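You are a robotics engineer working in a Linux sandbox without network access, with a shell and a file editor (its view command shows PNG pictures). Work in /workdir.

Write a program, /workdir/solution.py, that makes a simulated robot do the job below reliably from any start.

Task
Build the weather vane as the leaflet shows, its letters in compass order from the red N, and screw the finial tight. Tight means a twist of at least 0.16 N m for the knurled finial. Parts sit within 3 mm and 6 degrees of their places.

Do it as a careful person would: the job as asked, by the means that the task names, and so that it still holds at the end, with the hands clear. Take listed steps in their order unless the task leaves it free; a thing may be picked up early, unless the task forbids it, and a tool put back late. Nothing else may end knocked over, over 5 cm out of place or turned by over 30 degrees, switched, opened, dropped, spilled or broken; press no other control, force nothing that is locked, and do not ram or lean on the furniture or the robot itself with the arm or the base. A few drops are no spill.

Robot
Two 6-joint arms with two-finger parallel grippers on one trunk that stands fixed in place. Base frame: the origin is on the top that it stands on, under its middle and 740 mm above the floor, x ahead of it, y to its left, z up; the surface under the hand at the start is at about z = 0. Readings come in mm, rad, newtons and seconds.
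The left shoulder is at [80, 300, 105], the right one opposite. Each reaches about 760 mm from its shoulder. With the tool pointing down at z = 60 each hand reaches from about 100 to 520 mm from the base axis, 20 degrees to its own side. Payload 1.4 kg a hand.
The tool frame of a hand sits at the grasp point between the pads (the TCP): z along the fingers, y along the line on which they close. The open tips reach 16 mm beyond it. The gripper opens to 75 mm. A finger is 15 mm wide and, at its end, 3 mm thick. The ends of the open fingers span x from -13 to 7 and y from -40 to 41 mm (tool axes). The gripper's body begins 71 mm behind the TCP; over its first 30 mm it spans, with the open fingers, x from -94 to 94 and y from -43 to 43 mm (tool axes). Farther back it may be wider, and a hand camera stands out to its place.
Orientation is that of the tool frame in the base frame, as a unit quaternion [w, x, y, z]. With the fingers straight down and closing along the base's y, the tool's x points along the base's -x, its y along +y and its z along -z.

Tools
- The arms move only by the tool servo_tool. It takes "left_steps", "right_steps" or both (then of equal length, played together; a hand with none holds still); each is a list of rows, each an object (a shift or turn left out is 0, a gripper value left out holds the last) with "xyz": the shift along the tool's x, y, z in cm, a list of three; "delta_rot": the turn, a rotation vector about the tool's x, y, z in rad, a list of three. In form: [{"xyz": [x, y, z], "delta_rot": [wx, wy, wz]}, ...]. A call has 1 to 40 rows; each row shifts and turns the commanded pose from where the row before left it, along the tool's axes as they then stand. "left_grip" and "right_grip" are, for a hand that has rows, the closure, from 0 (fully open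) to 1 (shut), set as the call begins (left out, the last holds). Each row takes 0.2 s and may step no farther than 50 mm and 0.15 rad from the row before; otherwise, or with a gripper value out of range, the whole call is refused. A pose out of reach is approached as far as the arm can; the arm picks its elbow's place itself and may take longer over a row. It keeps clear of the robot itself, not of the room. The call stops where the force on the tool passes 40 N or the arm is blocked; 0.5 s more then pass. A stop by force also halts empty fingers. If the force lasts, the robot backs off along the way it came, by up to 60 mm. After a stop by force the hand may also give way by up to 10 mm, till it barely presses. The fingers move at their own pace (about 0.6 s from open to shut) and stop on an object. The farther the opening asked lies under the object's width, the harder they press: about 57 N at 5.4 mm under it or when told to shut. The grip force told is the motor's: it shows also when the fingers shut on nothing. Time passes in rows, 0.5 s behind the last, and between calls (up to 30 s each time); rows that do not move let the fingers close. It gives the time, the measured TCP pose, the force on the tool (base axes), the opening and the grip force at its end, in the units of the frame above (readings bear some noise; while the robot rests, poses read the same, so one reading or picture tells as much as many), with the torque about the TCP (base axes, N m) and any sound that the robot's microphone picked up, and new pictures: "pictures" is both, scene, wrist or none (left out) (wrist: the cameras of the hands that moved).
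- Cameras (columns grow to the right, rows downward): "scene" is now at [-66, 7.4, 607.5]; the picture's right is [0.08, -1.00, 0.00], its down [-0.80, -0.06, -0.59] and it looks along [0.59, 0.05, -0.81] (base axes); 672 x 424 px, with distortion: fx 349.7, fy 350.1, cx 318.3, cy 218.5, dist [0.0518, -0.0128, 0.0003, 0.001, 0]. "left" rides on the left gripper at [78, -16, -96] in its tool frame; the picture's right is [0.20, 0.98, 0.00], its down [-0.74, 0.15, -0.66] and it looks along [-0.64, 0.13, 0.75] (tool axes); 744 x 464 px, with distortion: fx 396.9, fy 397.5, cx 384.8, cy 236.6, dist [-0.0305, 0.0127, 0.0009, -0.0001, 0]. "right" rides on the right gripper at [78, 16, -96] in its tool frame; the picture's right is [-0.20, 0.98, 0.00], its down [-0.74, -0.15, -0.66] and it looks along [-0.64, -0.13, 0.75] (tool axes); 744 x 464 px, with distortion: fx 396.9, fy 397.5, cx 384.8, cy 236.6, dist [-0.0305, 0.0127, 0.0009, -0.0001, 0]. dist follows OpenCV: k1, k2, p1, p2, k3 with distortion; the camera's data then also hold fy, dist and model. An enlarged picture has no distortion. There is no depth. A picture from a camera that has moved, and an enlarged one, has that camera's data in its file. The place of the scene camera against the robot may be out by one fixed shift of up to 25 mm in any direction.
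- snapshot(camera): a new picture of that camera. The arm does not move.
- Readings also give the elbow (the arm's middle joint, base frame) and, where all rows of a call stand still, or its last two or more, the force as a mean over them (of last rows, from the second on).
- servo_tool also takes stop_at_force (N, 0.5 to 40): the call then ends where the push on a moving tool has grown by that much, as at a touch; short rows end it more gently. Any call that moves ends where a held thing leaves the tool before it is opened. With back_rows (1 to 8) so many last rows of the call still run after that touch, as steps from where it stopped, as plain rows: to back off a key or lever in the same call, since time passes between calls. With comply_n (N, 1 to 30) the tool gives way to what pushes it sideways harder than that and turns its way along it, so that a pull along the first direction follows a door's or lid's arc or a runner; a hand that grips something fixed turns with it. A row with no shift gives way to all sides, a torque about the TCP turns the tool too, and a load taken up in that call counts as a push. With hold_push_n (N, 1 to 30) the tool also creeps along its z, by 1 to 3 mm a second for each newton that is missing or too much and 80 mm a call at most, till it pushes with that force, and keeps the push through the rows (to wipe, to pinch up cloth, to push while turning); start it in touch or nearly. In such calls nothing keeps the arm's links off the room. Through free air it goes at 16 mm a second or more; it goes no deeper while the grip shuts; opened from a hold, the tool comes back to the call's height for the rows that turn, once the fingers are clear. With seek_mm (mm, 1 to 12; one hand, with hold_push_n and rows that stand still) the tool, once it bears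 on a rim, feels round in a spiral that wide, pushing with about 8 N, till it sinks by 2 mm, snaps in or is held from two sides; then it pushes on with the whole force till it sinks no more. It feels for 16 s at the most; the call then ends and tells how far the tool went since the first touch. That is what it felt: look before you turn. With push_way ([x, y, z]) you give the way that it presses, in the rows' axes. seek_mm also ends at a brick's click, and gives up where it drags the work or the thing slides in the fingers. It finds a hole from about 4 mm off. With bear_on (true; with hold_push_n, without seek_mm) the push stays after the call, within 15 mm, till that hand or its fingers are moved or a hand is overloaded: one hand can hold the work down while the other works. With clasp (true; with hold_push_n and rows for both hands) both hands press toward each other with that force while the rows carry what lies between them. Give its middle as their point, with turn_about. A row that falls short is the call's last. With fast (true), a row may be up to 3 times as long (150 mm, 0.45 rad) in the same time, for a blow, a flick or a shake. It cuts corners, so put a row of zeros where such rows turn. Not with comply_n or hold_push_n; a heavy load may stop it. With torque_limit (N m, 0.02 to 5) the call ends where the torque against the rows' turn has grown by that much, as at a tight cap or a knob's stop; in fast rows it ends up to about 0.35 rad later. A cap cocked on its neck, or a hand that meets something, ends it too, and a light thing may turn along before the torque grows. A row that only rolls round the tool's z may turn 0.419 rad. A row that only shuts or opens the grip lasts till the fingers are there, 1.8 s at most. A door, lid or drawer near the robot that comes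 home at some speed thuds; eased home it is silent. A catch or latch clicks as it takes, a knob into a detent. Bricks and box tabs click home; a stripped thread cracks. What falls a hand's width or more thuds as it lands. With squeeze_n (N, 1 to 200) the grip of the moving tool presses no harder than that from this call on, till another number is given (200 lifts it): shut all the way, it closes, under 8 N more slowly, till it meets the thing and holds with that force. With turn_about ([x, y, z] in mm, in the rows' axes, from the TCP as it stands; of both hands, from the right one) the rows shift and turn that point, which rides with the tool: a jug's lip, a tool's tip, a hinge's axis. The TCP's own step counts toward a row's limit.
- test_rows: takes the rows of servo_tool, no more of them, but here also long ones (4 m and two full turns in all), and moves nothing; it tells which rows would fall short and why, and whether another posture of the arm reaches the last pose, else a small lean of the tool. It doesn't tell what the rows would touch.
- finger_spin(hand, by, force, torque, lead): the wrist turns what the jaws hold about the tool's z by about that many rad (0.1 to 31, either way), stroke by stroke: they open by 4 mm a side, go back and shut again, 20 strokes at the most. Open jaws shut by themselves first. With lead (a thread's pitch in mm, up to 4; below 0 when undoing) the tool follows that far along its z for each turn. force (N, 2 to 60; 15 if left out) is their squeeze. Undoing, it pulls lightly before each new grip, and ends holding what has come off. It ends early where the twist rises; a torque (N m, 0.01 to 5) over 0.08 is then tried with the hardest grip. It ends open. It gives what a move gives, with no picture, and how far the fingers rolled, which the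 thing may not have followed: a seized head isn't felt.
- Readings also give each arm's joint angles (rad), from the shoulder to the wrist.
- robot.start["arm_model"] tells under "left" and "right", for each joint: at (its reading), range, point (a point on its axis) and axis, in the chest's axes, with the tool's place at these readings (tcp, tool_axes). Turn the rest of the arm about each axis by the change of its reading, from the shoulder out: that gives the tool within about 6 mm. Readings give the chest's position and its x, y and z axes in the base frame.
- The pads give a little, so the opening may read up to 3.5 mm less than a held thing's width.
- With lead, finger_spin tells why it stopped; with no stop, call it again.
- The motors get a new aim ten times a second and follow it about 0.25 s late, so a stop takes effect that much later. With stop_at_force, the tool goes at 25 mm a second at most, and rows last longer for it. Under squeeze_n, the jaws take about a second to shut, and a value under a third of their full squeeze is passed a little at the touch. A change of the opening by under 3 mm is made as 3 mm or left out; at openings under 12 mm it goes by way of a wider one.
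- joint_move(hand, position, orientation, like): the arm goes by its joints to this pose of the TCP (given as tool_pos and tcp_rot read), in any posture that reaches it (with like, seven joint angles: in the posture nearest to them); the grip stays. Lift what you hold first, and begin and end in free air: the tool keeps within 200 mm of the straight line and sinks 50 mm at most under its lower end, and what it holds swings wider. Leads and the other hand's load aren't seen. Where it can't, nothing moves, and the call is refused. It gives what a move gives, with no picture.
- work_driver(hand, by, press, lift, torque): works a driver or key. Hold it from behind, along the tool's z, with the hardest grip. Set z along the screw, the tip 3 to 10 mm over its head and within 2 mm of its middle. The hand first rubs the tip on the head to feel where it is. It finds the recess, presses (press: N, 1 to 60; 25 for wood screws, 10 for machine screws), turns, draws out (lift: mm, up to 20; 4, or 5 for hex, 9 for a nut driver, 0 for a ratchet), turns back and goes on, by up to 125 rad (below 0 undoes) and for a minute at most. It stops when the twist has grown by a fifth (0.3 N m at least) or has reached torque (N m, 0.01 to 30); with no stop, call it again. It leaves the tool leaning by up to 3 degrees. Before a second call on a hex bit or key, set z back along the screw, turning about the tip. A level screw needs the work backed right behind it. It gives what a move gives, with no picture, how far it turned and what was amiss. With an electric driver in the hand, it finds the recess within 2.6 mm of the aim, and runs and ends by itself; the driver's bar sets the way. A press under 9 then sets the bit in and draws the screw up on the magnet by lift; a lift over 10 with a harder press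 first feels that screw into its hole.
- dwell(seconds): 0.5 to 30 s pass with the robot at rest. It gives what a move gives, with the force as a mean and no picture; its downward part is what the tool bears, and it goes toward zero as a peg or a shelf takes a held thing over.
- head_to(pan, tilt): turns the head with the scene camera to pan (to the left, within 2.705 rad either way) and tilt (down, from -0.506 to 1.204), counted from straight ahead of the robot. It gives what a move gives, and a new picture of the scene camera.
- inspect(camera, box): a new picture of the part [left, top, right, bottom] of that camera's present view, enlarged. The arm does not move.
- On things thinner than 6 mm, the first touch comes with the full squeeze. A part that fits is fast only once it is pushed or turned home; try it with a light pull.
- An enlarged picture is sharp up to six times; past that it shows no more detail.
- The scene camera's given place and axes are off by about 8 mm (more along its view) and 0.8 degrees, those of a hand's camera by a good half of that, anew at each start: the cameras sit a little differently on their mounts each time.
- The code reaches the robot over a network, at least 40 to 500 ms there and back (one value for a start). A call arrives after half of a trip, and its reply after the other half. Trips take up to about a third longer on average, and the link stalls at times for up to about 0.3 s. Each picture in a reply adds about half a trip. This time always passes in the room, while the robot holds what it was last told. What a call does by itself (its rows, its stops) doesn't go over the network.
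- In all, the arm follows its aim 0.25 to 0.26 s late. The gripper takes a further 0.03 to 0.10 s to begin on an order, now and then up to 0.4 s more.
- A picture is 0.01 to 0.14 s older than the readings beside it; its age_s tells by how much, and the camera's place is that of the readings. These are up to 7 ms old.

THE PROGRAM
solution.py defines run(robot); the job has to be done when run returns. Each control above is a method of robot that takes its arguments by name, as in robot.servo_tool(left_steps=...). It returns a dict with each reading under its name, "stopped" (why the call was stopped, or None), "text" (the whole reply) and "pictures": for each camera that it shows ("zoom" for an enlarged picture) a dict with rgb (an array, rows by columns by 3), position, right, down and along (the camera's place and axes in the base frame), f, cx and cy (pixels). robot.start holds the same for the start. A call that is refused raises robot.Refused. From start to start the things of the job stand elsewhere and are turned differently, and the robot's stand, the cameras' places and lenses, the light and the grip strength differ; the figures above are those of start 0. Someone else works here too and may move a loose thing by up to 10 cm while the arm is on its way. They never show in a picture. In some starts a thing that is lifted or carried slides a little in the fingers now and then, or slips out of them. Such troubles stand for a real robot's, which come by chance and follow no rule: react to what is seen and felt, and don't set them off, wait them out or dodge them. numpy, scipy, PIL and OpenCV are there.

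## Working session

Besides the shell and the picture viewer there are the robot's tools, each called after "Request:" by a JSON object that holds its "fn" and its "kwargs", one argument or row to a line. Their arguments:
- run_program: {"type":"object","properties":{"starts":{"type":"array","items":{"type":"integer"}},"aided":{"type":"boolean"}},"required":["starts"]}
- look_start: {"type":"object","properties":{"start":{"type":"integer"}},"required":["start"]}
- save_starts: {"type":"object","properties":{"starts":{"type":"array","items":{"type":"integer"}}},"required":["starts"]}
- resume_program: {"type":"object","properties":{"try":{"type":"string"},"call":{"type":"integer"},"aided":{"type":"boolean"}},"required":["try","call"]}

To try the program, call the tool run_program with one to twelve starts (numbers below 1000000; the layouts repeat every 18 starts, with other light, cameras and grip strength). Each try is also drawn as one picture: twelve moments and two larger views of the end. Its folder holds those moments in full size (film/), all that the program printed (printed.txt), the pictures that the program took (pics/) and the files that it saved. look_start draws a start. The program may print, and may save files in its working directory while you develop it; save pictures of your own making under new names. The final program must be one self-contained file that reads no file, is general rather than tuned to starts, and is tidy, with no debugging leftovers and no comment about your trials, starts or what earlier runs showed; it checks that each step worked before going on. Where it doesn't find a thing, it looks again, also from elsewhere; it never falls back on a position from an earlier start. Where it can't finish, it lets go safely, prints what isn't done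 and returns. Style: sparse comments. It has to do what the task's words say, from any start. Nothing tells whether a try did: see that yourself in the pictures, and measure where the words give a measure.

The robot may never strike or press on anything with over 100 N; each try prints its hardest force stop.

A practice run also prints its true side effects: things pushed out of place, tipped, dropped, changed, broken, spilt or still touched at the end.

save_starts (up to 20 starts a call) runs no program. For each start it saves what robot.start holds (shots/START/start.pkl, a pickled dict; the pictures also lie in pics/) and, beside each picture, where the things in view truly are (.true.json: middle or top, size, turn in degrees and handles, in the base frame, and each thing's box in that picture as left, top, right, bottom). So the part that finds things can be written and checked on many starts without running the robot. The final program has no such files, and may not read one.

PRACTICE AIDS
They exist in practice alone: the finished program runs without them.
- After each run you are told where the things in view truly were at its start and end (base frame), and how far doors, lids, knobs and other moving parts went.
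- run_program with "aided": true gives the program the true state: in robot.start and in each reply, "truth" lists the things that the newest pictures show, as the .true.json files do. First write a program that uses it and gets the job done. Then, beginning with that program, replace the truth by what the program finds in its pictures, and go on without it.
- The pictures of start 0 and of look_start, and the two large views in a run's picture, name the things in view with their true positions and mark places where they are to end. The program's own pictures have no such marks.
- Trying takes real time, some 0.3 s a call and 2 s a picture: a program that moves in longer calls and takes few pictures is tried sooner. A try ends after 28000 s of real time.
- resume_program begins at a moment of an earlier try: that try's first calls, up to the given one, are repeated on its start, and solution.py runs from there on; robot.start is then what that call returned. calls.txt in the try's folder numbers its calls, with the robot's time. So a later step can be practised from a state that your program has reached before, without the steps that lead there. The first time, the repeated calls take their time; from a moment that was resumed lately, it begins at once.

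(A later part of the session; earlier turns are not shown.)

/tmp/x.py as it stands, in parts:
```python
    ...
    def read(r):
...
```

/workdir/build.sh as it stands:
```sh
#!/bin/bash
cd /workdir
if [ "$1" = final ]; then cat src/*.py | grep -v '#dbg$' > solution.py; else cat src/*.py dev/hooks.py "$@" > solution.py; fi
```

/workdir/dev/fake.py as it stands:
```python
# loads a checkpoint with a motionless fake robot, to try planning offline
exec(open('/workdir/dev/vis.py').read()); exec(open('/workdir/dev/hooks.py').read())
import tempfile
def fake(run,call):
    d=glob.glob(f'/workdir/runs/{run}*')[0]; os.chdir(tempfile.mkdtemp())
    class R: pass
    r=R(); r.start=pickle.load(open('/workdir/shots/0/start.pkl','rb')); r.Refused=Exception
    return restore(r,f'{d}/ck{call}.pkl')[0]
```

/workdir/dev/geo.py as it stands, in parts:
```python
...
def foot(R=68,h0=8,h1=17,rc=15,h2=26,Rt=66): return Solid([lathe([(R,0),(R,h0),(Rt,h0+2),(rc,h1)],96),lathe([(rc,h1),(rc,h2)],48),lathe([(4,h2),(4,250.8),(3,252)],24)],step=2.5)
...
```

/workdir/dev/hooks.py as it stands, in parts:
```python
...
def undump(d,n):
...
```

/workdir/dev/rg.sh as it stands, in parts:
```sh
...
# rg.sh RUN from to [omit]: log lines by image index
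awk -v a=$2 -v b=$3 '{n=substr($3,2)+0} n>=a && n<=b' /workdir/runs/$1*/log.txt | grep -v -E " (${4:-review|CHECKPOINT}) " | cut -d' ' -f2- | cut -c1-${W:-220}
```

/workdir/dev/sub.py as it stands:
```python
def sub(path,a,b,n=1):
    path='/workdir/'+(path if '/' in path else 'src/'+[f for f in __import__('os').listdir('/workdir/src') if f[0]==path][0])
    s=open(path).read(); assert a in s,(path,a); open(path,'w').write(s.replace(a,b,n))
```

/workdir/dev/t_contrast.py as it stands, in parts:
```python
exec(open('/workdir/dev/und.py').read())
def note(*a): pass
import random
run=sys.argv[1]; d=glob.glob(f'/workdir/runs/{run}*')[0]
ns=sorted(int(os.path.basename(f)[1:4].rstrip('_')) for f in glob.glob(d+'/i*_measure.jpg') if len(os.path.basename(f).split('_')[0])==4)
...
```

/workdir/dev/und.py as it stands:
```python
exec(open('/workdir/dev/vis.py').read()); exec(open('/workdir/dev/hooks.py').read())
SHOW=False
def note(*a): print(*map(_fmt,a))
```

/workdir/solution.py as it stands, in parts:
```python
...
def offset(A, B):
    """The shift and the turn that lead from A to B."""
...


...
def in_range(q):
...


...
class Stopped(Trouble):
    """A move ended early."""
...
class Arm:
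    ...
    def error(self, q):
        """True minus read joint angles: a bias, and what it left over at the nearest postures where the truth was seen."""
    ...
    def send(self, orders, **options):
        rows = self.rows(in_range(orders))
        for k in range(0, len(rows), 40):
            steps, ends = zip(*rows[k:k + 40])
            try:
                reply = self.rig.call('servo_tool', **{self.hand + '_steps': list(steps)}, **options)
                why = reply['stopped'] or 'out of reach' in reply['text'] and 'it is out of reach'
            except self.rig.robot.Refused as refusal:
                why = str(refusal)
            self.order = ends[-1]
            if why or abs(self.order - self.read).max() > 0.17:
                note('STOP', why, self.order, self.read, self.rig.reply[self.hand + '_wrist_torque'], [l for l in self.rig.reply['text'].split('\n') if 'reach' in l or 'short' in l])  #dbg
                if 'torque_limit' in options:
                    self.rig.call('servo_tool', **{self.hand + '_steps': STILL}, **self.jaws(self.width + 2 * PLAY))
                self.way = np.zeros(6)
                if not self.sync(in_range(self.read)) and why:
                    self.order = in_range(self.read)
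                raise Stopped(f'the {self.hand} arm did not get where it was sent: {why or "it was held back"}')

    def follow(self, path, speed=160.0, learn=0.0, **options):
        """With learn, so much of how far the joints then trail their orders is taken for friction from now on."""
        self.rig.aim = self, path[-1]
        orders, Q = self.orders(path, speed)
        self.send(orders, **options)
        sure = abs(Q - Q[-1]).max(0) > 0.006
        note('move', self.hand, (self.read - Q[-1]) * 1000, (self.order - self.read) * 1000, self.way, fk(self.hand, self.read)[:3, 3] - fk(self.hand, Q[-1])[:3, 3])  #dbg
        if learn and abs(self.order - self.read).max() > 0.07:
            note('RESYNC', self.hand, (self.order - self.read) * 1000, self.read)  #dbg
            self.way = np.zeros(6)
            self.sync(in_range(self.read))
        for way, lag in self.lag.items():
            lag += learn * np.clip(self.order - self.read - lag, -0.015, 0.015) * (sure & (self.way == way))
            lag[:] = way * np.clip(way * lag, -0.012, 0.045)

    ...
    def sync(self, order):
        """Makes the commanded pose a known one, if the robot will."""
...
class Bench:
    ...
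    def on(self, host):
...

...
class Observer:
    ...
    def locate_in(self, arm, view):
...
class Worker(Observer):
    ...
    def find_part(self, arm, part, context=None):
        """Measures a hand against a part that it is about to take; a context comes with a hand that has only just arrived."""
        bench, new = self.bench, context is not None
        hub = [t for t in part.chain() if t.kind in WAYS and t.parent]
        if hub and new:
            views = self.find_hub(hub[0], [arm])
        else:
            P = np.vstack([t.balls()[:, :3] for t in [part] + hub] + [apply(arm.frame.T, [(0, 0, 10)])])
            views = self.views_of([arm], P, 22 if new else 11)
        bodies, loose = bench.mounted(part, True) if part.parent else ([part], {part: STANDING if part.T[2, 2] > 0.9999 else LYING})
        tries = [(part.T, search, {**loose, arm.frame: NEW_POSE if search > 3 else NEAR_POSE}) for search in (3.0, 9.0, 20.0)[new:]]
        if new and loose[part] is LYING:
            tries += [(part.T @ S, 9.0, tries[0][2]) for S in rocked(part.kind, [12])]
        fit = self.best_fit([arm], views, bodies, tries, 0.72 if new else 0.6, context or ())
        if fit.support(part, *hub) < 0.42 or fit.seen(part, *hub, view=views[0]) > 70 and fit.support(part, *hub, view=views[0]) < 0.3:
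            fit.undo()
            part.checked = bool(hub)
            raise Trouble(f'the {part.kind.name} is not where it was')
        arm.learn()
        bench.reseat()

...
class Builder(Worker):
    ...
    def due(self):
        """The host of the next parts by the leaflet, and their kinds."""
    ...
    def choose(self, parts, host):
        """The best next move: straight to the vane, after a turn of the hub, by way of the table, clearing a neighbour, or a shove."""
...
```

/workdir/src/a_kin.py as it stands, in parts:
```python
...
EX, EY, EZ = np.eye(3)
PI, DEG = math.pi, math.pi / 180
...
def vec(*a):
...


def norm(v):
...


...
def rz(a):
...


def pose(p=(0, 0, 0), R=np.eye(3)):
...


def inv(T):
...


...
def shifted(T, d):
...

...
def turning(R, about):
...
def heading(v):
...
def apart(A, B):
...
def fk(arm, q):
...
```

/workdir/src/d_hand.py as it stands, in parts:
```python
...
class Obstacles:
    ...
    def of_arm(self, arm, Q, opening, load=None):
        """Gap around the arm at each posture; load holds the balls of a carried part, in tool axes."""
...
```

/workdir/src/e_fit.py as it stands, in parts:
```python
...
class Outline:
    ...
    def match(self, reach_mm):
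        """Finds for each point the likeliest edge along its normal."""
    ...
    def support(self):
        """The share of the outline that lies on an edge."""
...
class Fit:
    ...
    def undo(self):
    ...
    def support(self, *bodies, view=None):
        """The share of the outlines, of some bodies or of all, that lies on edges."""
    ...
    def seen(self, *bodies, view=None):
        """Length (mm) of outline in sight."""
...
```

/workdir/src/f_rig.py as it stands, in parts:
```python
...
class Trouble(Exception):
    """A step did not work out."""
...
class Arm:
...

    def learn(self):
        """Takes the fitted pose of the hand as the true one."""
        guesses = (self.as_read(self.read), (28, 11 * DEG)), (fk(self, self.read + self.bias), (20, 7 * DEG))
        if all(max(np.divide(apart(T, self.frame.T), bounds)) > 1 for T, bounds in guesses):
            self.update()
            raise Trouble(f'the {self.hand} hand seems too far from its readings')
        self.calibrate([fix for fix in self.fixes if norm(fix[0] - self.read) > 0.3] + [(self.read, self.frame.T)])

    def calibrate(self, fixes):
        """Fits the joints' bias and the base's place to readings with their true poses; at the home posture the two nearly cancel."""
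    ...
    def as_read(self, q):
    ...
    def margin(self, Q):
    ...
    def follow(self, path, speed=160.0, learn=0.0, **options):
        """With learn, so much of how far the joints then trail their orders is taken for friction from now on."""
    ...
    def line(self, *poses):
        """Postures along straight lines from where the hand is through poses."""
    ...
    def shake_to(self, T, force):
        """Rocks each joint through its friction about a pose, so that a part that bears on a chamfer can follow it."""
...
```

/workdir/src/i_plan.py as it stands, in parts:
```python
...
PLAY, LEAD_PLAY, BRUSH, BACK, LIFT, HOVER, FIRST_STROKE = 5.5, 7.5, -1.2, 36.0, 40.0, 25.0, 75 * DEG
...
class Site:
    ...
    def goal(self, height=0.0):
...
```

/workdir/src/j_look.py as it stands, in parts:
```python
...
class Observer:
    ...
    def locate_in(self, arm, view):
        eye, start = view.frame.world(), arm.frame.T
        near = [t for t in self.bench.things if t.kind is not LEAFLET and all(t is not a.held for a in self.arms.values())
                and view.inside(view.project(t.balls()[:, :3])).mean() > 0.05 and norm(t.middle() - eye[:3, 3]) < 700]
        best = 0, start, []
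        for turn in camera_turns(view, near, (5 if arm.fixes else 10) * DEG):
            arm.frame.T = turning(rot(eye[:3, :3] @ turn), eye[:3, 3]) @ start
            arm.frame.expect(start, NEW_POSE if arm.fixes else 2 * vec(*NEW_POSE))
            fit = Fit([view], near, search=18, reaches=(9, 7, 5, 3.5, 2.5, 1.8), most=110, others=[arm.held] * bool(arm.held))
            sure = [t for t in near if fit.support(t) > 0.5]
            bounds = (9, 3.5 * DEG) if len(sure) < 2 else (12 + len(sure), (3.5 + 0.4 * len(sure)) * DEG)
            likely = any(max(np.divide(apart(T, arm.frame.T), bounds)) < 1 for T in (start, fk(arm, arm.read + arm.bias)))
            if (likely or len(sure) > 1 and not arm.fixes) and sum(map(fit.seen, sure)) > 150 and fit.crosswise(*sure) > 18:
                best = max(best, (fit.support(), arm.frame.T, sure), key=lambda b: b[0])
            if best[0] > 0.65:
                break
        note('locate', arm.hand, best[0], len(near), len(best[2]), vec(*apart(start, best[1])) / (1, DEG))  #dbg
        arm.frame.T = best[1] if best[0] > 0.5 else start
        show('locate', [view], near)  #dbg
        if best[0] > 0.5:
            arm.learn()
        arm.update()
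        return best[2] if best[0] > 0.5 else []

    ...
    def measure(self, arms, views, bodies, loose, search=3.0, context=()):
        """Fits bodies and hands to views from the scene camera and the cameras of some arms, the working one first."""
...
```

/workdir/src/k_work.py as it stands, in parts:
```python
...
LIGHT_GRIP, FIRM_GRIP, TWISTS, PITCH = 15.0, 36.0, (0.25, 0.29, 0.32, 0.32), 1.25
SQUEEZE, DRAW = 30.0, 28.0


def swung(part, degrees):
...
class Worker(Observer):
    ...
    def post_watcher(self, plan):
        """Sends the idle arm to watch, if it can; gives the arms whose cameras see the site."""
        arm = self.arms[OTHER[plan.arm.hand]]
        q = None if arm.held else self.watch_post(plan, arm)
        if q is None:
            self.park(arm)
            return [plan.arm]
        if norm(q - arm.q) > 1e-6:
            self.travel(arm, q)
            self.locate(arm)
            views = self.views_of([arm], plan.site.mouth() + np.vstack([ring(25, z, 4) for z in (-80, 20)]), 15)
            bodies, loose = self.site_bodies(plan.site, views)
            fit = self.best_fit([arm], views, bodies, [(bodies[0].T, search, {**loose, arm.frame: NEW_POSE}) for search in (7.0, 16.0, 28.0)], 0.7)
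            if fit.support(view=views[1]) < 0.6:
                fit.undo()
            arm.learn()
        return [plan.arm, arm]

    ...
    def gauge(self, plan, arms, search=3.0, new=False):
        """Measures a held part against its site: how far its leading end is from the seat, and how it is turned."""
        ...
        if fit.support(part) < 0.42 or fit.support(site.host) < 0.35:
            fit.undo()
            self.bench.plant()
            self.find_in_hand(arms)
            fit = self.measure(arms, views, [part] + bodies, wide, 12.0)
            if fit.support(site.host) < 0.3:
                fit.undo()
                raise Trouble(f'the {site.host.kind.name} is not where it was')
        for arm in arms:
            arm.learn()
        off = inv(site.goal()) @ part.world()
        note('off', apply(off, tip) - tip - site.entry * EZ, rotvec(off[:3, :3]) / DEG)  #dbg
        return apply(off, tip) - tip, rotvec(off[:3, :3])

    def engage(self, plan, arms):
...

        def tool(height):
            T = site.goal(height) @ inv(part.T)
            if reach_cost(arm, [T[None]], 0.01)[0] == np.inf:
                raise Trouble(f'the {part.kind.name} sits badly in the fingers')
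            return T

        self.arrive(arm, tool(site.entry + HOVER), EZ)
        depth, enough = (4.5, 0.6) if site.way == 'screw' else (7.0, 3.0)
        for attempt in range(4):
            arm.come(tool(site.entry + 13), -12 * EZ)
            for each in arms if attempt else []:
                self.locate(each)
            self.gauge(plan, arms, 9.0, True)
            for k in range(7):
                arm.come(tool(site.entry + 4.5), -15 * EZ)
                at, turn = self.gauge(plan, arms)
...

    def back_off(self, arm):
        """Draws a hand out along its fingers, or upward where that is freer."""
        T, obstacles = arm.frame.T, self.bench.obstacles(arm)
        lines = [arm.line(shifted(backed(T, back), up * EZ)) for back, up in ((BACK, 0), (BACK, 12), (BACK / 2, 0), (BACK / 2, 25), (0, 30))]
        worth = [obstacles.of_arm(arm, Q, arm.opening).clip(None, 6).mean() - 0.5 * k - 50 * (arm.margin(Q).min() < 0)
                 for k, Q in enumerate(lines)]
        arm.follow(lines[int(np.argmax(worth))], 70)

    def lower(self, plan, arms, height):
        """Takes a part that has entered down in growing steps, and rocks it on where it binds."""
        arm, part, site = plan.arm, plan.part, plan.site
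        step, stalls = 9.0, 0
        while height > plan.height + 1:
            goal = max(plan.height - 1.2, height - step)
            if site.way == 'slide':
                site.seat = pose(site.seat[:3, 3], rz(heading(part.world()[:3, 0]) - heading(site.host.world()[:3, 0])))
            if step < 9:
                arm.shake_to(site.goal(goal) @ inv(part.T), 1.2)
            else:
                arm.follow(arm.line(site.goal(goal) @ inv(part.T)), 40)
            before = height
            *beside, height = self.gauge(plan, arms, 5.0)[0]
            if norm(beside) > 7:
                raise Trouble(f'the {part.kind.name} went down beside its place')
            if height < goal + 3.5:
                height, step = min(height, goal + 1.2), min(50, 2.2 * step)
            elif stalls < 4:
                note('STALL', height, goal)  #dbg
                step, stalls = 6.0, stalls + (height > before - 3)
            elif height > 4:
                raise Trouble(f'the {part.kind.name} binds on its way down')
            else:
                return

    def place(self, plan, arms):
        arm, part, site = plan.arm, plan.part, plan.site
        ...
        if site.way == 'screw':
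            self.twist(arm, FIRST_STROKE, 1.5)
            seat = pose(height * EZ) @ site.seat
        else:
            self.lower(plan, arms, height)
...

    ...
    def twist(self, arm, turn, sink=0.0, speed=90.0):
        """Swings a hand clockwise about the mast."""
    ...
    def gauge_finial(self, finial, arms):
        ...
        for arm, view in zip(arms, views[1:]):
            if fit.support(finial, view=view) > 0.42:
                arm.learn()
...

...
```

```bash
cd /workdir; cat > /tmp/ed.py <<'E'
exec(open('/workdir/dev/sub.py').read())
sub('f','''    def learn(self):
        """Takes the fitted pose of the hand as the true one."""
        guesses = (self.as_read(self.read), (28, 11 * DEG)), (fk(self, self.read + self.bias), (20, 7 * DEG))
        if all(max(np.divide(apart(T, self.frame.T), bounds)) > 1 for T, bounds in guesses):
''','''    def plausible(self):
        """Whether the fitted pose of the hand is near enough to its readings, plain or corrected."""
        guesses = (self.as_read(self.read), (28, 11 * DEG)), (fk(self, self.read + self.bias), (20, 7 * DEG))
        return any(max(np.divide(apart(T, self.frame.T), bounds)) < 1 for T, bounds in guesses)

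    def learn(self):
        """Takes the fitted pose of the hand as the true one."""
        if not self.plausible():
''')
sub('j',"if (likely or len(sure) > 1 and not arm.fixes) and sum(","if (likely or len(sure) > 1 and not arm.fixes) and arm.plausible() and sum(")
sub('k',"if fit.support(view=views[1]) < 0.6:","if fit.support(view=views[1]) < 0.6 or not arm.plausible():")
sub('k',"""        for arm in arms:
            arm.learn()
        off = inv(site.goal())""","""        if not all(watcher.plausible() for watcher in arms[1:]):
            fit.undo()
            return self.gauge(plan, arms[:1], search, new)
        for arm in arms:
            arm.learn()
        off = inv(site.goal())""")
sub('k',"if fit.support(finial, view=view) > 0.42:","if fit.support(finial, view=view) > 0.42 and (arm is arms[0] or arm.plausible()):")
# back_off
s=open('/workdir/src/k_work.py').read(); a=s.index('    def back_off'); b=s.index('    def lower')
s=s[:a]+'''    def back_off(self, arm):
        """Draws a hand out along its fingers, or aslant or upward where that is freer."""
        T, obstacles, options = arm.frame.T, self.bench.obstacles(arm), []
        for k, (back, aside, up) in enumerate(WAYS_OUT):
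            Q = arm.line(shifted(T @ pose((aside, 0, -back)), up * EZ))
            gap = obstacles.of_arm(arm, np.vstack([arm.q, Q]), arm.opening).clip(None, 6)
            dip = max(0.0, min(gap[0], 0.5) - gap.min())
            options.append((gap[1:].mean() - 3 * dip - 0.4 * k - 50 * (arm.margin(Q).min() < 0), Q))
        note('back', [o[0] for o in options])  #dbg
        arm.follow(max(options, key=lambda option: option[0])[1], 70)

'''+s[b:]
open('/workdir/src/k_work.py','w').write(s)
sub('k',"SQUEEZE, DRAW = 30.0, 28.0\n","SQUEEZE, DRAW = 30.0, 28.0\nWAYS_OUT = (BACK, 0, 0), (BACK, 0, 12), (BACK / 2, 0, 0), (24, 16, 0), (24, -16, 0), (BACK / 2, 0, 25), (0, 0, 30)\n")
# lower
sub('k','''        step, stalls = 9.0, 0
''','''        step, stalls, aim = 9.0, 0, heading(site.goal()[:3, 0])
''')
sub('k','''            if step < 9:
                arm.shake_to(site.goal(goal) @ inv(part.T), 1.2)
            else:
                arm.follow(arm.line(site.goal(goal) @ inv(part.T)), 40)
''','''            T = site.goal(goal) @ inv(part.T)
            if site.way == 'peg':
                T = turning(rz(aim - heading(site.goal()[:3, 0])), self.bench.foot.T[:3, 3]) @ T
            if step < 9:
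                arm.shake_to(T, 1.2)
            else:
                arm.follow(arm.line(T), 40)
''')
# finial
sub('k',"(4.5, 0.6) if site.way","(4.5, 2.0) if site.way")
sub('k','''            self.twist(arm, FIRST_STROKE, 1.5)
            seat = pose(height * EZ) @ site.seat
''','''            seat = pose(self.start_thread(plan, arms) * EZ) @ site.seat
''')
sub('k','''    def place(self''','''    def start_thread(self, plan, arms):
        """Gives the finial its first turn, and takes that back unless it is then seen to be on the mast; gives its height."""
        self.twist(plan.arm, FIRST_STROKE, 1.5)
        try:
            *beside, height = self.gauge(plan, arms, 6.0, True)[0]
            if norm(beside) > 3.5 or height > plan.site.entry - 1.2:
                raise Trouble('the finial has not taken the thread')
        except Trouble:
            self.twist(plan.arm, -FIRST_STROKE, -4.0)
            raise
        return height

    def place(self''')
E
python3 /tmp/ed.py; ./build.sh; cat > /tmp/t3.py <<'E'
exec(open('/workdir/dev/und.py').read())
import sys,re
for run in sys.argv[1:]:
  d=glob.glob(f'/workdir/runs/{run}*')[0]; seen=set()
  L=[l for l in open(d+'/log.txt') if ' measure ' in l]
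  for l in L:
    c,n=l.split()[1],int(l.split()[2][1:])
    if c in seen or l.count('((')!=1 or len(re.findall(r'\(\w[^()]* \([\d./ ]+\)\)',l))!=1: continue
    seen.add(c)
    w,arms,views,bodies,loose,search,ctx=undump(run,n)
    if arms[0].held or len(views)!=2: continue
    import builtins; _n=note; note=lambda *a:None
    fit=w.measure(arms,views,bodies,loose,search,ctx); note=_n
    f=arms[0].fingers
    note(run,c,n,bodies[0].kind.name[:6].replace(' ','_'),len(ctx),*[x for v in views for x in (fit.support(bodies[0],view=v),fit.seen(bodies[0],view=v))],fit.support(*f),fit.seen(*f),*(vec(*apart(fit.before[arms[0].frame],arms[0].frame.T))/(1,DEG)))
E
(python3 /tmp/t3.py 037_start38 037_start40 037_start41 > /tmp/a.txt &  python3 /tmp/t3.py 037_start57 037_start60 034_start65 > /tmp/b.txt; wait); cat /tmp/a.txt /tmp/b.txt > /tmp/c.txt; wc -l /tmp/c.txt; awk '$10<0.45 || $8<0.5 || $6<0.5' /tmp/c.txt | cut -c10-; awk '{print int($10*10)}' /tmp/c.txt | sort -n | uniq -c
```

```text
420 /tmp/c.txt
38 c114 36 four-w 0 0 0 0.56 354.9 0 0 5.12 6.64
38 c117 38 four-w 0 0 0 0.48 303 0 0 5.08 1.53
38 c120 41 four-w 0 0 0 0.53 291.2 0 0 2.52 0.22
38 c123 44 four-w 0 0 0 0.33 200.1 0 0 1.51 0.19
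38 c126 47 four-w 0 0 4.08 0.46 291.3 0 0 1.96 0.17
38 c129 50 four-w 0 0 0 0.3 221.7 1 2.88 1.8 0.24
38 c132 53 four-w 0 0.56 10 0.44 311.7 0 0 3.18 0.14
38 c160 64 four-w 1 0 0 0.89 334.7 0 0 0.41 0.66
38 c163 65 four-w 0 0 0 0.97 279.7 0 0 1.54 0.37
38 c166 66 four-w 0 0 0 0.92 285.7 0 0 0.2 0.35
38 c169 67 four-w 0 0 0 0.89 301 0 0 0.28 0.21
38 c172 68 four-w 0 0 0 0.9 284 0 0 0.52 0.08
38 c383 134 brass_ 2 0 0 0.88 150.2 0 0 1.01 0.53
38 c424 145 brass_ 0 0 0 0.93 147.9 0 0 3.11 0.74
38 c461 161 east_l 0 0.7 357 0.19 273.4 0.22 218.1 24.9 11.8
38 c464 169 east_l 0 0.34 165.9 0.21 383.5 0.81 215.8 2.09 0.55
38 c499 187 north_ 2 0.25 422.3 0.81 235.6 0.36 204.5 0.43 0.24
38 c503 195 north_ 0 0.12 337.1 0.06 198.7 0.47 197.5 3.65 0.89
38 c539 213 south_ 3 0.2 407.9 0.6 290.6 0.35 191.1 0.24 0.04
38 c543 221 south_ 0 0.16 302.2 0.2 345.8 0.45 197.2 5.12 0.68
38 c865 363 south_ 1 0.19 74.9 0.83 134.7 0.12 25.8 0.18 0.13
38 c1082 477 long_s 7 0 0 0.95 170.1 0 0 0.4 0.1
38 c1085 478 long_s 0 0 0 0.94 152.1 0 0 0.81 0.15
38 c1207 526 wind_c 3 0.76 202.8 0.84 302.3 0 0 0.99 0.19
38 c1210 527 wind_c 0 0.8 111 0.87 223.6 0 0 0.42 0.22
38 c1450 593 wind_c 4 0.8 319.6 0.85 249.6 0.38 181.9 1.08 0.15
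38 c1485 604 brass_ 0 0.25 4.71 0.93 135.9 0.82 39.9 2.73 0.28
38 c1513 612 brass_ 0 0 0 0.93 148.7 0 0 7.18 0.9
38 c1881 775 finial 0 0 0 0.91 224.8 0.83 37.2 1.54 0.12
38 c1884 776 finial 0 0 0 0.89 224.5 0.77 37.2 0.24 0.13
38 c1887 777 finial 0 0 0 0.91 227.1 0.85 36 0.37 0.34
40 c61 18 foot 0 0.84 249.4 0.92 232.2 0 0 0.53 0.15
40 c65 20 long_s 3 0 0 0.91 153.1 0 0 0.72 0.04
40 c68 21 long_s 0 0 0 0.95 151.6 0 0 1.54 0.22
40 c71 22 long_s 0 0 0 0.92 134.7 0 0 0.7 0.21
40 c168 51 four-w 6 0.39 69.1 0.84 363.7 0 0 0.03 0.03
40 c171 53 four-w 0 0.87 35.9 0.93 292.4 0 0 0.68 0.15
40 c591 231 south_ 1 0 0 0.82 238.8 0 0 0.54 0.3
40 c594 232 south_ 0 0 0 0.83 198.7 0 0 1.86 0.19
40 c597 233 south_ 0 0 0 0.8 237.7 0 0 0.29 0.04
40 c600 234 south_ 0 0 0 0.84 213.9 0 0 0.35 0.02
40 c603 235 south_ 0 0 0 0.81 228.9 0 0 0.61 0.06
40 c762 287 three- 6 0 0 0.92 344.7 0 0 1.45 0.18
40 c765 288 three- 0 0 0 0.91 283.7 0 0 0.86 0.4
40 c768 289 three- 0 0 0 0.93 280.6 0 0 0.05 0.03
40 c821 312 wind_c 2 0 0 0.81 329.4 0 0 1.22 0.42
40 c824 313 wind_c 0 0 0 0.89 343.2 0 0 1.49 0.24
40 c827 314 wind_c 0 0 0 0.88 359.5 0 0 0.99 0.15
40 c830 315 wind_c 0 0 0 0.88 358.9 0 0 0.85 0.16
40 c833 316 wind_c 0 0 0 0.89 359.5 0 0 0.69 0.17
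40 c904 341 wind_c 4 0.77 228.2 0.85 316.2 0 0 5.43 0.9
40 c907 342 wind_c 0 0.78 120.4 0.85 225.2 0 0 1.74 0.21
40 c1041 384 brass_ 4 0 0 0.92 148.6 0 0 0.85 0.18
40 c1044 385 brass_ 0 0 0 0.96 139.8 0 0 0.67 0.15
40 c1047 386 brass_ 0 0 0 0.97 148.1 0 0 0.12 0.21
40 c1050 387 brass_ 0 0 0 0.96 148.1 0 0 0.71 0.07
41 c57 17 foot 0 0.87 227.3 0.91 234.8 0 0 1.01 0.49
41 c449 155 south_ 1 0.67 76.8 0.82 220.7 0 16.3 1.37 1.11
41 c590 214 three- 5 0 0 0.93 359.5 0 0 0.84 0.21
41 c593 215 three- 0 0 0 0.91 271.3 0 0 1.37 0.26
41 c596 216 three- 0 0 0 0.92 291.8 0 0 0.49 0.03
41 c735 265 wind_c 0 0.93 147.1 0.93 235.7 0.35 15.1 0.4 0.13
41 c825 293 fish_p 0 0.36 590.3 0.85 330.4 0.94 130.2 5.17 1.36
41 c1062 373 fish_p 3 0.83 183.3 0.91 294.2 0 0 1.02 0.09
41 c1065 374 fish_p 0 0.96 154.1 0.93 253.7 0 0 1.22 0.42
41 c1068 375 fish_p 0 0.96 154.6 0.91 261.3 0 0 0.5 0.22
57 c61 20 foot 0 0.83 226.7 0.89 232.2 0 0 1.4 0.64
57 c65 22 long_s 1 0 0 0.9 152.8 0 0 0.4 0.27
57 c68 23 long_s 0 0 0 0.94 152.2 0 0 1.44 0.37
57 c71 24 long_s 0 0 0 0.94 151.9 0 0 0.27 0.05
57 c74 25 long_s 0 0 0 0.93 151.8 0 0 0.15 0.03
57 c162 49 four-w 8 0 0 0.89 321.9 0 0 0.14 0.03
57 c165 50 four-w 0 0 0 0.92 291.1 0 0 0.25 0.14
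57 c252 78 wind_c 0 0 0 0.78 319.4 0 0 0.97 0.18
57 c276 86 finial 0 0.96 27.1 0.86 251.9 0 0 3 0.12
57 c432 143 south_ 1 0.53 8.5 0.9 198.6 0.39 51.2 0.2 0.19
57 c438 145 south_ 0 0 1.01 0.89 167.5 1 43.1 0.49 0.12
57 c559 194 long_s 4 0 0 0.96 170.3 0 0 0.48 0.15
57 c562 195 long_s 0 0 0 0.94 151.7 0 0 0.69 0.32
57 c565 196 long_s 0 0 0 0.95 153.1 0 0 0.76 0.09
57 c614 209 three- 2 0 0 0.93 351.6 0 0 0.42 0.22
57 c617 210 three- 0 0 0 0.9 303.8 0 0 0.83 0.36
57 c620 211 three- 0 0 0 0.91 295.7 0 0 0.54 0.03
57 c623 212 three- 0 0 0 0.9 299 0 0 0.34 0.08
57 c731 253 wind_c 2 0.55 51 0.86 315.9 0 0 0.38 0.14
57 c734 254 wind_c 0 0 0 0.92 284.3 0 0 1.36 0.06
57 c737 255 wind_c 0 0 0 0.93 259.6 0 0 0.75 0.04
57 c740 256 wind_c 0 0 0 0.9 245 0 0 0.75 0.1
57 c743 257 wind_c 0 0 0 0.9 235.1 0 0 1.41 0.19
57 c761 262 wind_c 0 0.73 146.9 0.88 277.9 0 0 2.86 0.92
57 c796 277 wind_c 3 0.8 116.8 0.9 300.3 0 0 2.05 0.29
57 c799 278 wind_c 0 0.67 53.3 0.91 236.5 0 0 1.23 0.09
57 c802 279 wind_c 0 0.74 65.4 0.9 223.6 0 0 0.76 0.12
57 c870 299 wind_c 1 0.75 27.4 0.83 345.5 0 0 1.89 0.51
57 c876 301 wind_c 0 0.77 35.5 0.91 362.5 0.2 18.8 1.12 0.26
57 c879 302 wind_c 0 0.68 23.4 0.93 356.1 0 0 0.62 0.13
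57 c882 303 wind_c 0 1 8.33 0.94 359.9 0 0 0.63 0.11
57 c1002 337 fish_p 0 0 0 0.87 309.5 0 0 2.2 0.58
57 c1005 338 fish_p 0 0 0 0.88 388.9 0 0 2.31 0.33
57 c1008 339 fish_p 0 0 0 0.89 398.1 0 0 0.11 0.02
60 c67 25 foot 0 0.96 305.5 0.84 203.9 0 0 0.52 0.66
60 c317 119 south_ 6 0.89 186.6 0.49 213.6 0.89 162.1 1.1 0.22
60 c539 281 long_s 6 0.98 21 0.9 170.5 0 0 0.57 0.06
60 c542 282 long_s 0 0 0 0.95 152.3 0 0 1.69 0.2
60 c545 283 long_s 0 0 0 0.94 151.8 0 0 0.22 0.08
60 c602 300 three- 5 0.75 45.7 0.85 349.9 0 0 0.07 0.02
60 c605 301 three- 0 0.41 6.06 0.92 279 0 0 0.57 0.22
60 c608 302 three- 0 0.83 21.2 0.91 292.8 0 0 0.36 0.12
60 c820 382 wind_c 4 0.81 210 0.87 341.1 0 0 3.41 0.26
60 c823 383 wind_c 0 0.89 66.5 0.88 253.4 0 0 2.44 0.34
60 c826 384 wind_c 0 0.88 45.8 0.88 235.5 0 0 0.5 0.06
60 c829 385 wind_c 0 0.88 53.9 0.89 247.2 0 0 0.5 0.09
60 c1010 446 finial 0 0 0 0.87 211 0 0 1.44 0.3
60 c1013 447 finial 0 0 0 0.86 211.9 0 0 0.39 0.09
60 c1016 448 finial 0 0 0 0.85 212 0 0 0.39 0.04
60 c1019 449 finial 0 0 0 0.85 212.9 0 0 0.47 0.06
65 c63 15 foot 0 0.87 229.3 0.94 237.4 0 0 1.52 0.18
65 c67 17 long_s 0 0.96 173.4 0.93 153.1 0.31 79.1 19.3 1.65
65 c82 22 foot 0 0.87 229.4 0.91 235.4 0 0 0.86 0.25
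65 c132 60 foot 0 0.87 229.3 0.95 239.4 0 0 1.56 0.07
65 c213 83 four-w 3 0 0 0.9 325.6 0 0 0.16 0.11
65 c216 84 four-w 0 0 0 0.96 312.4 0 0 0.13 0.23
65 c219 85 four-w 0 0 0 0.95 296.8 0 0 0.41 0.12
65 c288 115 three- 0 0.82 305.6 0.89 407.4 0 0 8.78 1.05
65 c320 127 east_l 0 0 0 0.51 241.5 0.27 64.6 12.7 4.32
65 c323 129 east_l 0 0.29 7.34 0.79 113.3 0.97 57.8 2.56 0.84
65 c409 172 west_l 3 0.16 25.4 0.95 210.2 0.38 46.8 0.43 0.25
65 c415 174 west_l 0 0 0 0.94 150.8 0.99 27.3 0.29 0.28
65 c477 211 north_ 2 0.93 89 0.76 190.1 0.3 62.9 0.31 0.18
65 c575 264 south_ 1 0.36 91.1 0.87 212.7 0.01 45.9 0.29 0.2
65 c644 316 long_s 2 0.96 145.3 0.78 171.1 0.31 181.7 4.45 0.96
65 c718 343 three- 1 0.84 437.8 0.82 329.4 0.06 33.8 4.22 0.66
65 c975 440 wind_c 0 0.66 243.8 0.94 269.6 0 0 2.36 0.97
65 c1005 449 fish_p 0 0.44 127.4 0.39 387.9 0 0 0.37 0.05
65 c1052 462 fish_p 0 0.87 147.1 0.87 371.1 0 0 3.39 1.5
65 c1055 463 fish_p 0 0.88 123.7 0.84 363 0 0 0.97 0.2
65 c1071 467 fish_p 0 0.59 143.4 0.39 356.8 0 0 3.45 0.9
65 c1400 569 finial 1 0.02 259.6 0 217.6 0.92 175.5 6.19 1.74
    111 0
      1 1
      3 2
      9 3
      7 4
      3 5
      7 6
     13 7
     40 8
    220 9
      6 10
```

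```bash
cd /workdir; cat > /tmp/t4.py <<'E'
import re,glob,itertools
for d in sorted(glob.glob('/workdir/runs/03[347]*')):
    L=[l.split(None,3) for l in open(d+'/log.txt') if re.match(r'\d+s c\d+ i\d+ ',l)]
    state=False; groups=[]
    for t,c,i,r in L:
        if r.startswith('PLAN'): state=True; groups.append(('P',r.strip()))
        elif r.startswith(('width','TROUBLE','swept','CHECKP')): 
            if state: groups.append(('E',r.strip()))
            state=False
        elif r.startswith('pick miss'): groups.append(('E',r.strip())); state=False
        elif state and r.startswith('measure'):
            m=re.match(r'measure \(\((.{1,6}?) \(([\d.]+)/(\d+) ([\d.]+)/(\d+)\)\)',r)
            if m:
                v=(m[1],float(m[2]),int(m[3]),float(m[4]),int(m[5]),i)
                if groups[-1][0]==c: groups[-1][1].append(v)
                else: groups.append((c,[v]))
    seq=[]
    for k,v in groups:
        if k=='P': seq=[]; name=v.split()[1][:4]
        elif k=='E':
            if any(b[3]<0.62 and b[4]>40 or b[1]<0.45 and b[2]>70 for b in seq): print(d[-11:],' | '.join(f'{b[5]} {b[1]}/{b[2]} {b[3]}/{b[4]}' for b in seq),seq[0][0],v[:40])
        elif v[0][0].startswith(name): seq.append(max(v,key=lambda b:(b[1]*b[2]+b[3]*b[4])/(b[2]+b[4]+1e-9)+min(b[1] if b[2]>20 else 1,b[3])))
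E
python3 /tmp/t4.py | grep -v start51 | cut -c1-260
```

```text
033_start47 i133 0.3/137 0.59/177 | i138 0.35/177 0.68/164 | i141 0.42/222 0.6/167 west l TROUBLE the left arm did not get where i
033_start48 i385 0.58/233 0.6/218 | i387 0.65/173 0.67/186 | i388 0.62/177 0.69/192 wind c pick miss [-0.42 -1.18 -1.4]
033_start48 i400 0.6/81 0.36/182 | i403 0.74/90 0.34/147 wind c pick miss [-1.56 0.21 -0.44]
033_start48 i448 0.32/145 0.83/266 | i451 0.75/123 0.91/266 | i453 0.87/114 0.88/255 wind c pick miss [0.36 -0.1 2.14]
033_start49 i174 0.84/348 0.82/258 | i177 0.38/303 0.38/239 north  TROUBLE the north letter is not where it
033_start49 i465 0.81/151 0.81/245 | i466 0.78/113 0.83/226 | i469 0.9/152 0.6/172 | i472 0.79/138 0.54/179 | i475 0.88/92 0.37/250 fish p pick miss [-5.79 0.92 7.62]
033_start49 i543 0.83/245 0.56/216 | i545 0.86/242 0.89/221 | i546 0.87/244 0.88/219 finial pick miss [-0.83 0.49 -0.42]
033_start49 i543 0.83/245 0.56/216 | i545 0.86/242 0.89/221 | i546 0.87/244 0.88/219 finial pick miss [-2.32 -1.9 -1.82]
033_start50 i41 0.01/503 0.18/306 four-w TROUBLE the four-way hub is not where it
033_start52 i36 0.01/158 0.0/496 four-w TROUBLE the four-way hub is not where it
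034_start36 i309 0.0/0 0.9/285 | i310 0.0/0 0.91/283 | i311 0.0/0 0.93/286 | i312 0.0/0 0.95/288 | i315 0.0/0 0.54/255 | i316 0.0/0 0.22/287 wind c TROUBLE the wind cup is not where it was
034_start55 i190 0.55/298 0.55/291 | i198 0.55/274 0.71/193 | i202 0.54/249 0.79/189 east l pick miss [-0.32 -0.06 -0.09]
034_start65 i264 0.36/91 0.87/213 | i272 0.84/113 0.94/142 | i273 0.83/115 0.92/145 south  pick miss [-0.24 0.33 0.9]
034_start65 i573 0.05/267 0.02/208 finial TROUBLE the finial is not where it was
034_start69 i105 0.75/301 0.55/249 | i112 0.87/125 0.62/229 east l pick miss [0.83 -0.04 1.62]
034_start69 i159 0.81/267 0.54/182 | i167 0.9/142 0.59/197 south  pick miss [-0.27 0.25 -0.89]
034_start70 i448 0.75/264 0.59/275 wind c TROUBLE the wind cup lies otherwise than
037_start38 i36 0.0/0 0.56/355 | i38 0.0/0 0.48/303 | i41 0.0/0 0.53/291 | i45 0.0/0 0.54/265 | i48 0.0/0 0.46/294 | i52 0.5/46 0.51/251 | i54 0.43/16 0.49/290 four-w TROUBLE the right hand seems too far fro
037_start38 i162 0.71/448 0.43/142 | i171 0.34/366 0.36/127 east l TROUBLE the east letter is not where it 
037_start38 i188 0.58/466 0.46/266 | i197 0.22/367 0.22/238 north  TROUBLE the north letter is not where it
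037_start38 i214 0.49/441 0.51/337 | i221 0.16/302 0.2/346 south  TROUBLE the south letter is not where it
037_start38 i369 0.87/87 0.32/127 south  TROUBLE the south letter is not where it
037_start38 i389 0.76/341 0.53/378 | i397 0.75/331 0.81/406 east l pick miss [-0.59 -0.16 -0.63]
037_start38 i616 0.2/46 0.26/264 | i619 0.0/0 0.21/153 wind c TROUBLE the wind cup is not where it was
037_start38 i626 0.31/49 0.25/156 | i628 0.4/66 0.26/157 wind c pick miss [-0.98 0.96 -1.26]
037_start60 i119 0.89/187 0.49/214 | i128 0.85/130 0.58/195 south  pick miss [-0.17 0.36 -1.27]
```

```bash
cd /workdir; grep -H -E " (RESYNC|TROUBLE) " runs/037*/log.txt runs/034*/log.txt | grep -v "torque grew" | cut -c10-175 | sed 's/.log.txt:[0-9]*s//' | grep -v "start38.*TROUBLE\|start40.*TROUBLE"
```

```text
start38 c500 i195 RESYNC left [-25.4 12.3 36.8 -114.9 -88.3 -8.45] [0.57 0.46 1.9 1.3 0.78 -0.91]
start38 c540 i221 RESYNC left [-31.8 42 47.4 -93.7 -117.7 -6.91] [0.28 0.44 1.8 1.11 0.81 -1.14]
start40 c1146 i444 RESYNC right [10.3 -66.2 82 -64.8 14.9 10.6] [0.2 0.45 0.69 1.28 -0.2 -0.21]
start41 c1213 i476 TROUBLE the fish pointer does not go in
start41 c1236 i482 RESYNC right [2.46 -44.5 61.8 -76.6 9.77 5.89] [0.79 0.34 0.84 1.33 -0.22 -0.21]
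start63 c307 i110 TROUBLE the north letter lies otherwise than was thought
start63 c1015 i454 TROUBLE the fish pointer sits badly in the fingers
start63 c1042 i460 TROUBLE the fish pointer is not where it was seen
start63 c1072 i468 RESYNC right [7.44 13.9 5.5 -71.9 11.8 10.6] [1.1 -0.48 2.29 0.07 -0.89 -1.7]
start63 c1162 i521 TROUBLE the left arm has no room where it has to go
start36 c175 i56 TROUBLE the four-way hub binds on its way down
start36 c426 i149 TROUBLE the east letter lies otherwise than was thought
start36 c448 i154 TROUBLE the east letter lies otherwise than was thought
start36 c661 i266 TROUBLE the long sleeve binds on its way down
start36 c812 i319 TROUBLE the wind cup is not where it was
start36 c1225 i471 TROUBLE the left arm has no room where it has to go
start36 c1246 i474 TROUBLE the left arm finds no free way
start43 c48 i12 TROUBLE the wind cup is not where it was seen
start43 c134 i39 TROUBLE the long sleeve binds on its way down
start55 c133 i48 TROUBLE the long sleeve binds on its way down
start55 c413 i176 TROUBLE the west letter is not where it was
start65 c34 i2 TROUBLE the left arm did not get where it was sent: it was held back
start65 c113 i58 TROUBLE the left hand seems too far from its readings
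start65 c729 i347 TROUBLE the right hand seems too far from its readings
start65 c1010 i454 TROUBLE the left hand seems too far from its readings
start65 c1031 i459 TROUBLE the three-way hub is not where it was
start65 c1075 i471 TROUBLE the left arm finds no free way
start65 c1167 i500 TROUBLE the right hand seems too far from its readings
start65 c1208 i510 TROUBLE the right hand seems too far from its readings
start65 c1400 i577 TROUBLE the finial is not where it was
start69 c149 i46 TROUBLE the long sleeve binds on its way down
start69 c785 i337 TROUBLE the hand does not line up with the three-way hub
start69 c868 i367 TROUBLE the three-way hub is not where it was
start69 c899 i380 TROUBLE the three-way hub is not where it was
start69 c927 i389 TROUBLE the three-way hub is not where it was
start69 c1274 i518 RESYNC left [4.08 46.7 -71.7 18.4 9.79 6.18] [-0.84 0.54 1.19 0.47 -0.58 -0.36]
start69 c1482 i592 TROUBLE the fish pointer lies otherwise than was thought
start70 c1002 i438 TROUBLE the right arm did not get where it was sent: stopped in row 1 (right hand): the held thing left the tool; the commanded pose 
start70 c1043 i455 TROUBLE the wind cup lies otherwise than was thought
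```

```bash
cd /workdir; cat > /tmp/ed.py <<'E'
exec(open('/workdir/dev/sub.py').read())
sub('f','''        if learn and abs(self.order - self.read).max() > 0.07:
''','''        behind = abs(self.order - self.read).max()
        if learn and behind > 0.07:
''')
sub('f','''            self.sync(in_range(self.read))
        for way''','''            self.sync(in_range(self.read))
            if behind > 0.09:
                raise Stopped(f'the {self.hand} arm has met something')
        for way''')
sub('k','''        if fit.support(part, *hub) < 0.42 or fit.seen(part, *hub, view=views[0]) > 70 and fit.support(part, *hub, view=views[0]) < 0.3:
''','''        doubts = [fit.seen(part, *hub, view=view) > 70 and fit.support(part, *hub, view=view) < least for view, least in zip(views, (0.3, 0.44))]
        if fit.support(part, *hub) < 0.42 or any(doubts):
''')
E
python3 /tmp/ed.py; ./build.sh; cat > /tmp/t5.py <<'E'
exec(open('/workdir/dev/fake.py').read())
SHOW=False
def note(*a): print(*map(_fmt,a))
w=fake('037_start38',451)
for a in w.arms.values(): note(a.bias/DEG,a.base,[offset(fk(a,q+a.bias),T)[:3] for q,T in a.fixes])
a=w.arms['left']; q=vec(0.86,0.34,2.07,1.32,0.54,-0.56); note(fk(a,q+a.error(q))[:3,3]-a.as_read(q)[:3,3])
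host,kinds=w.due(); t=time.time(); p=w.choose([t for t in w.bench.on(None) if t.kind in kinds],host); note(p.cost,p.part.kind.name,time.time()-t)
w,arms,views,bodies,loose,search,ctx=undump('037_start38',160); a=arms[0]; old=a.frame.T; a.calibrate(a.fixes); note(a.frame.T[:3,3]-old[:3,3]); w.locate_in(a,views[0])
E
python3 /tmp/t5.py; python3 -m pyflakes solution.py 2>/dev/null | head
```

```text
[-0.52 0.21 0.25 5.21 -1.9 2.58] [80.1 298.7 -2.86] ([0.04 2.35 1.32] [-3.04 -1.44 -0.93] [-0.65 -0.17 -0.82] [1.04 1.95 1.18] [3.07 1.51 -3.79] [-4.21 -0.46 -8.32] [1.35 -1.65 0.9] [0.19 -1.77 0.82])
[0.02 0.01 -0.06 -1.28 1.47 1.46] [54.1 -300.2 1.55] ([-0.43 -2.01 2.71] [-1.8 0.75 0.7] [1.89 -0.4 1.09] [2.9 1.97 1.97] [1.05 -1.18 0.97] [1.46 0.91 1.74] [-1.55 -0.61 -4.15] [-2.88 -0.93 -3.15] [-1.17 -1.74 3.58] [0.67 0.73 -0.38] [1.55 0.02 -2.81] [-2.19 -0.67 -2.81])
[4.81 -12.8 7.46]
4.42 east letter 1.4
[11.6 -11.8 1.2]
locate left 0.62 4 2 [8.99 1.49]
```

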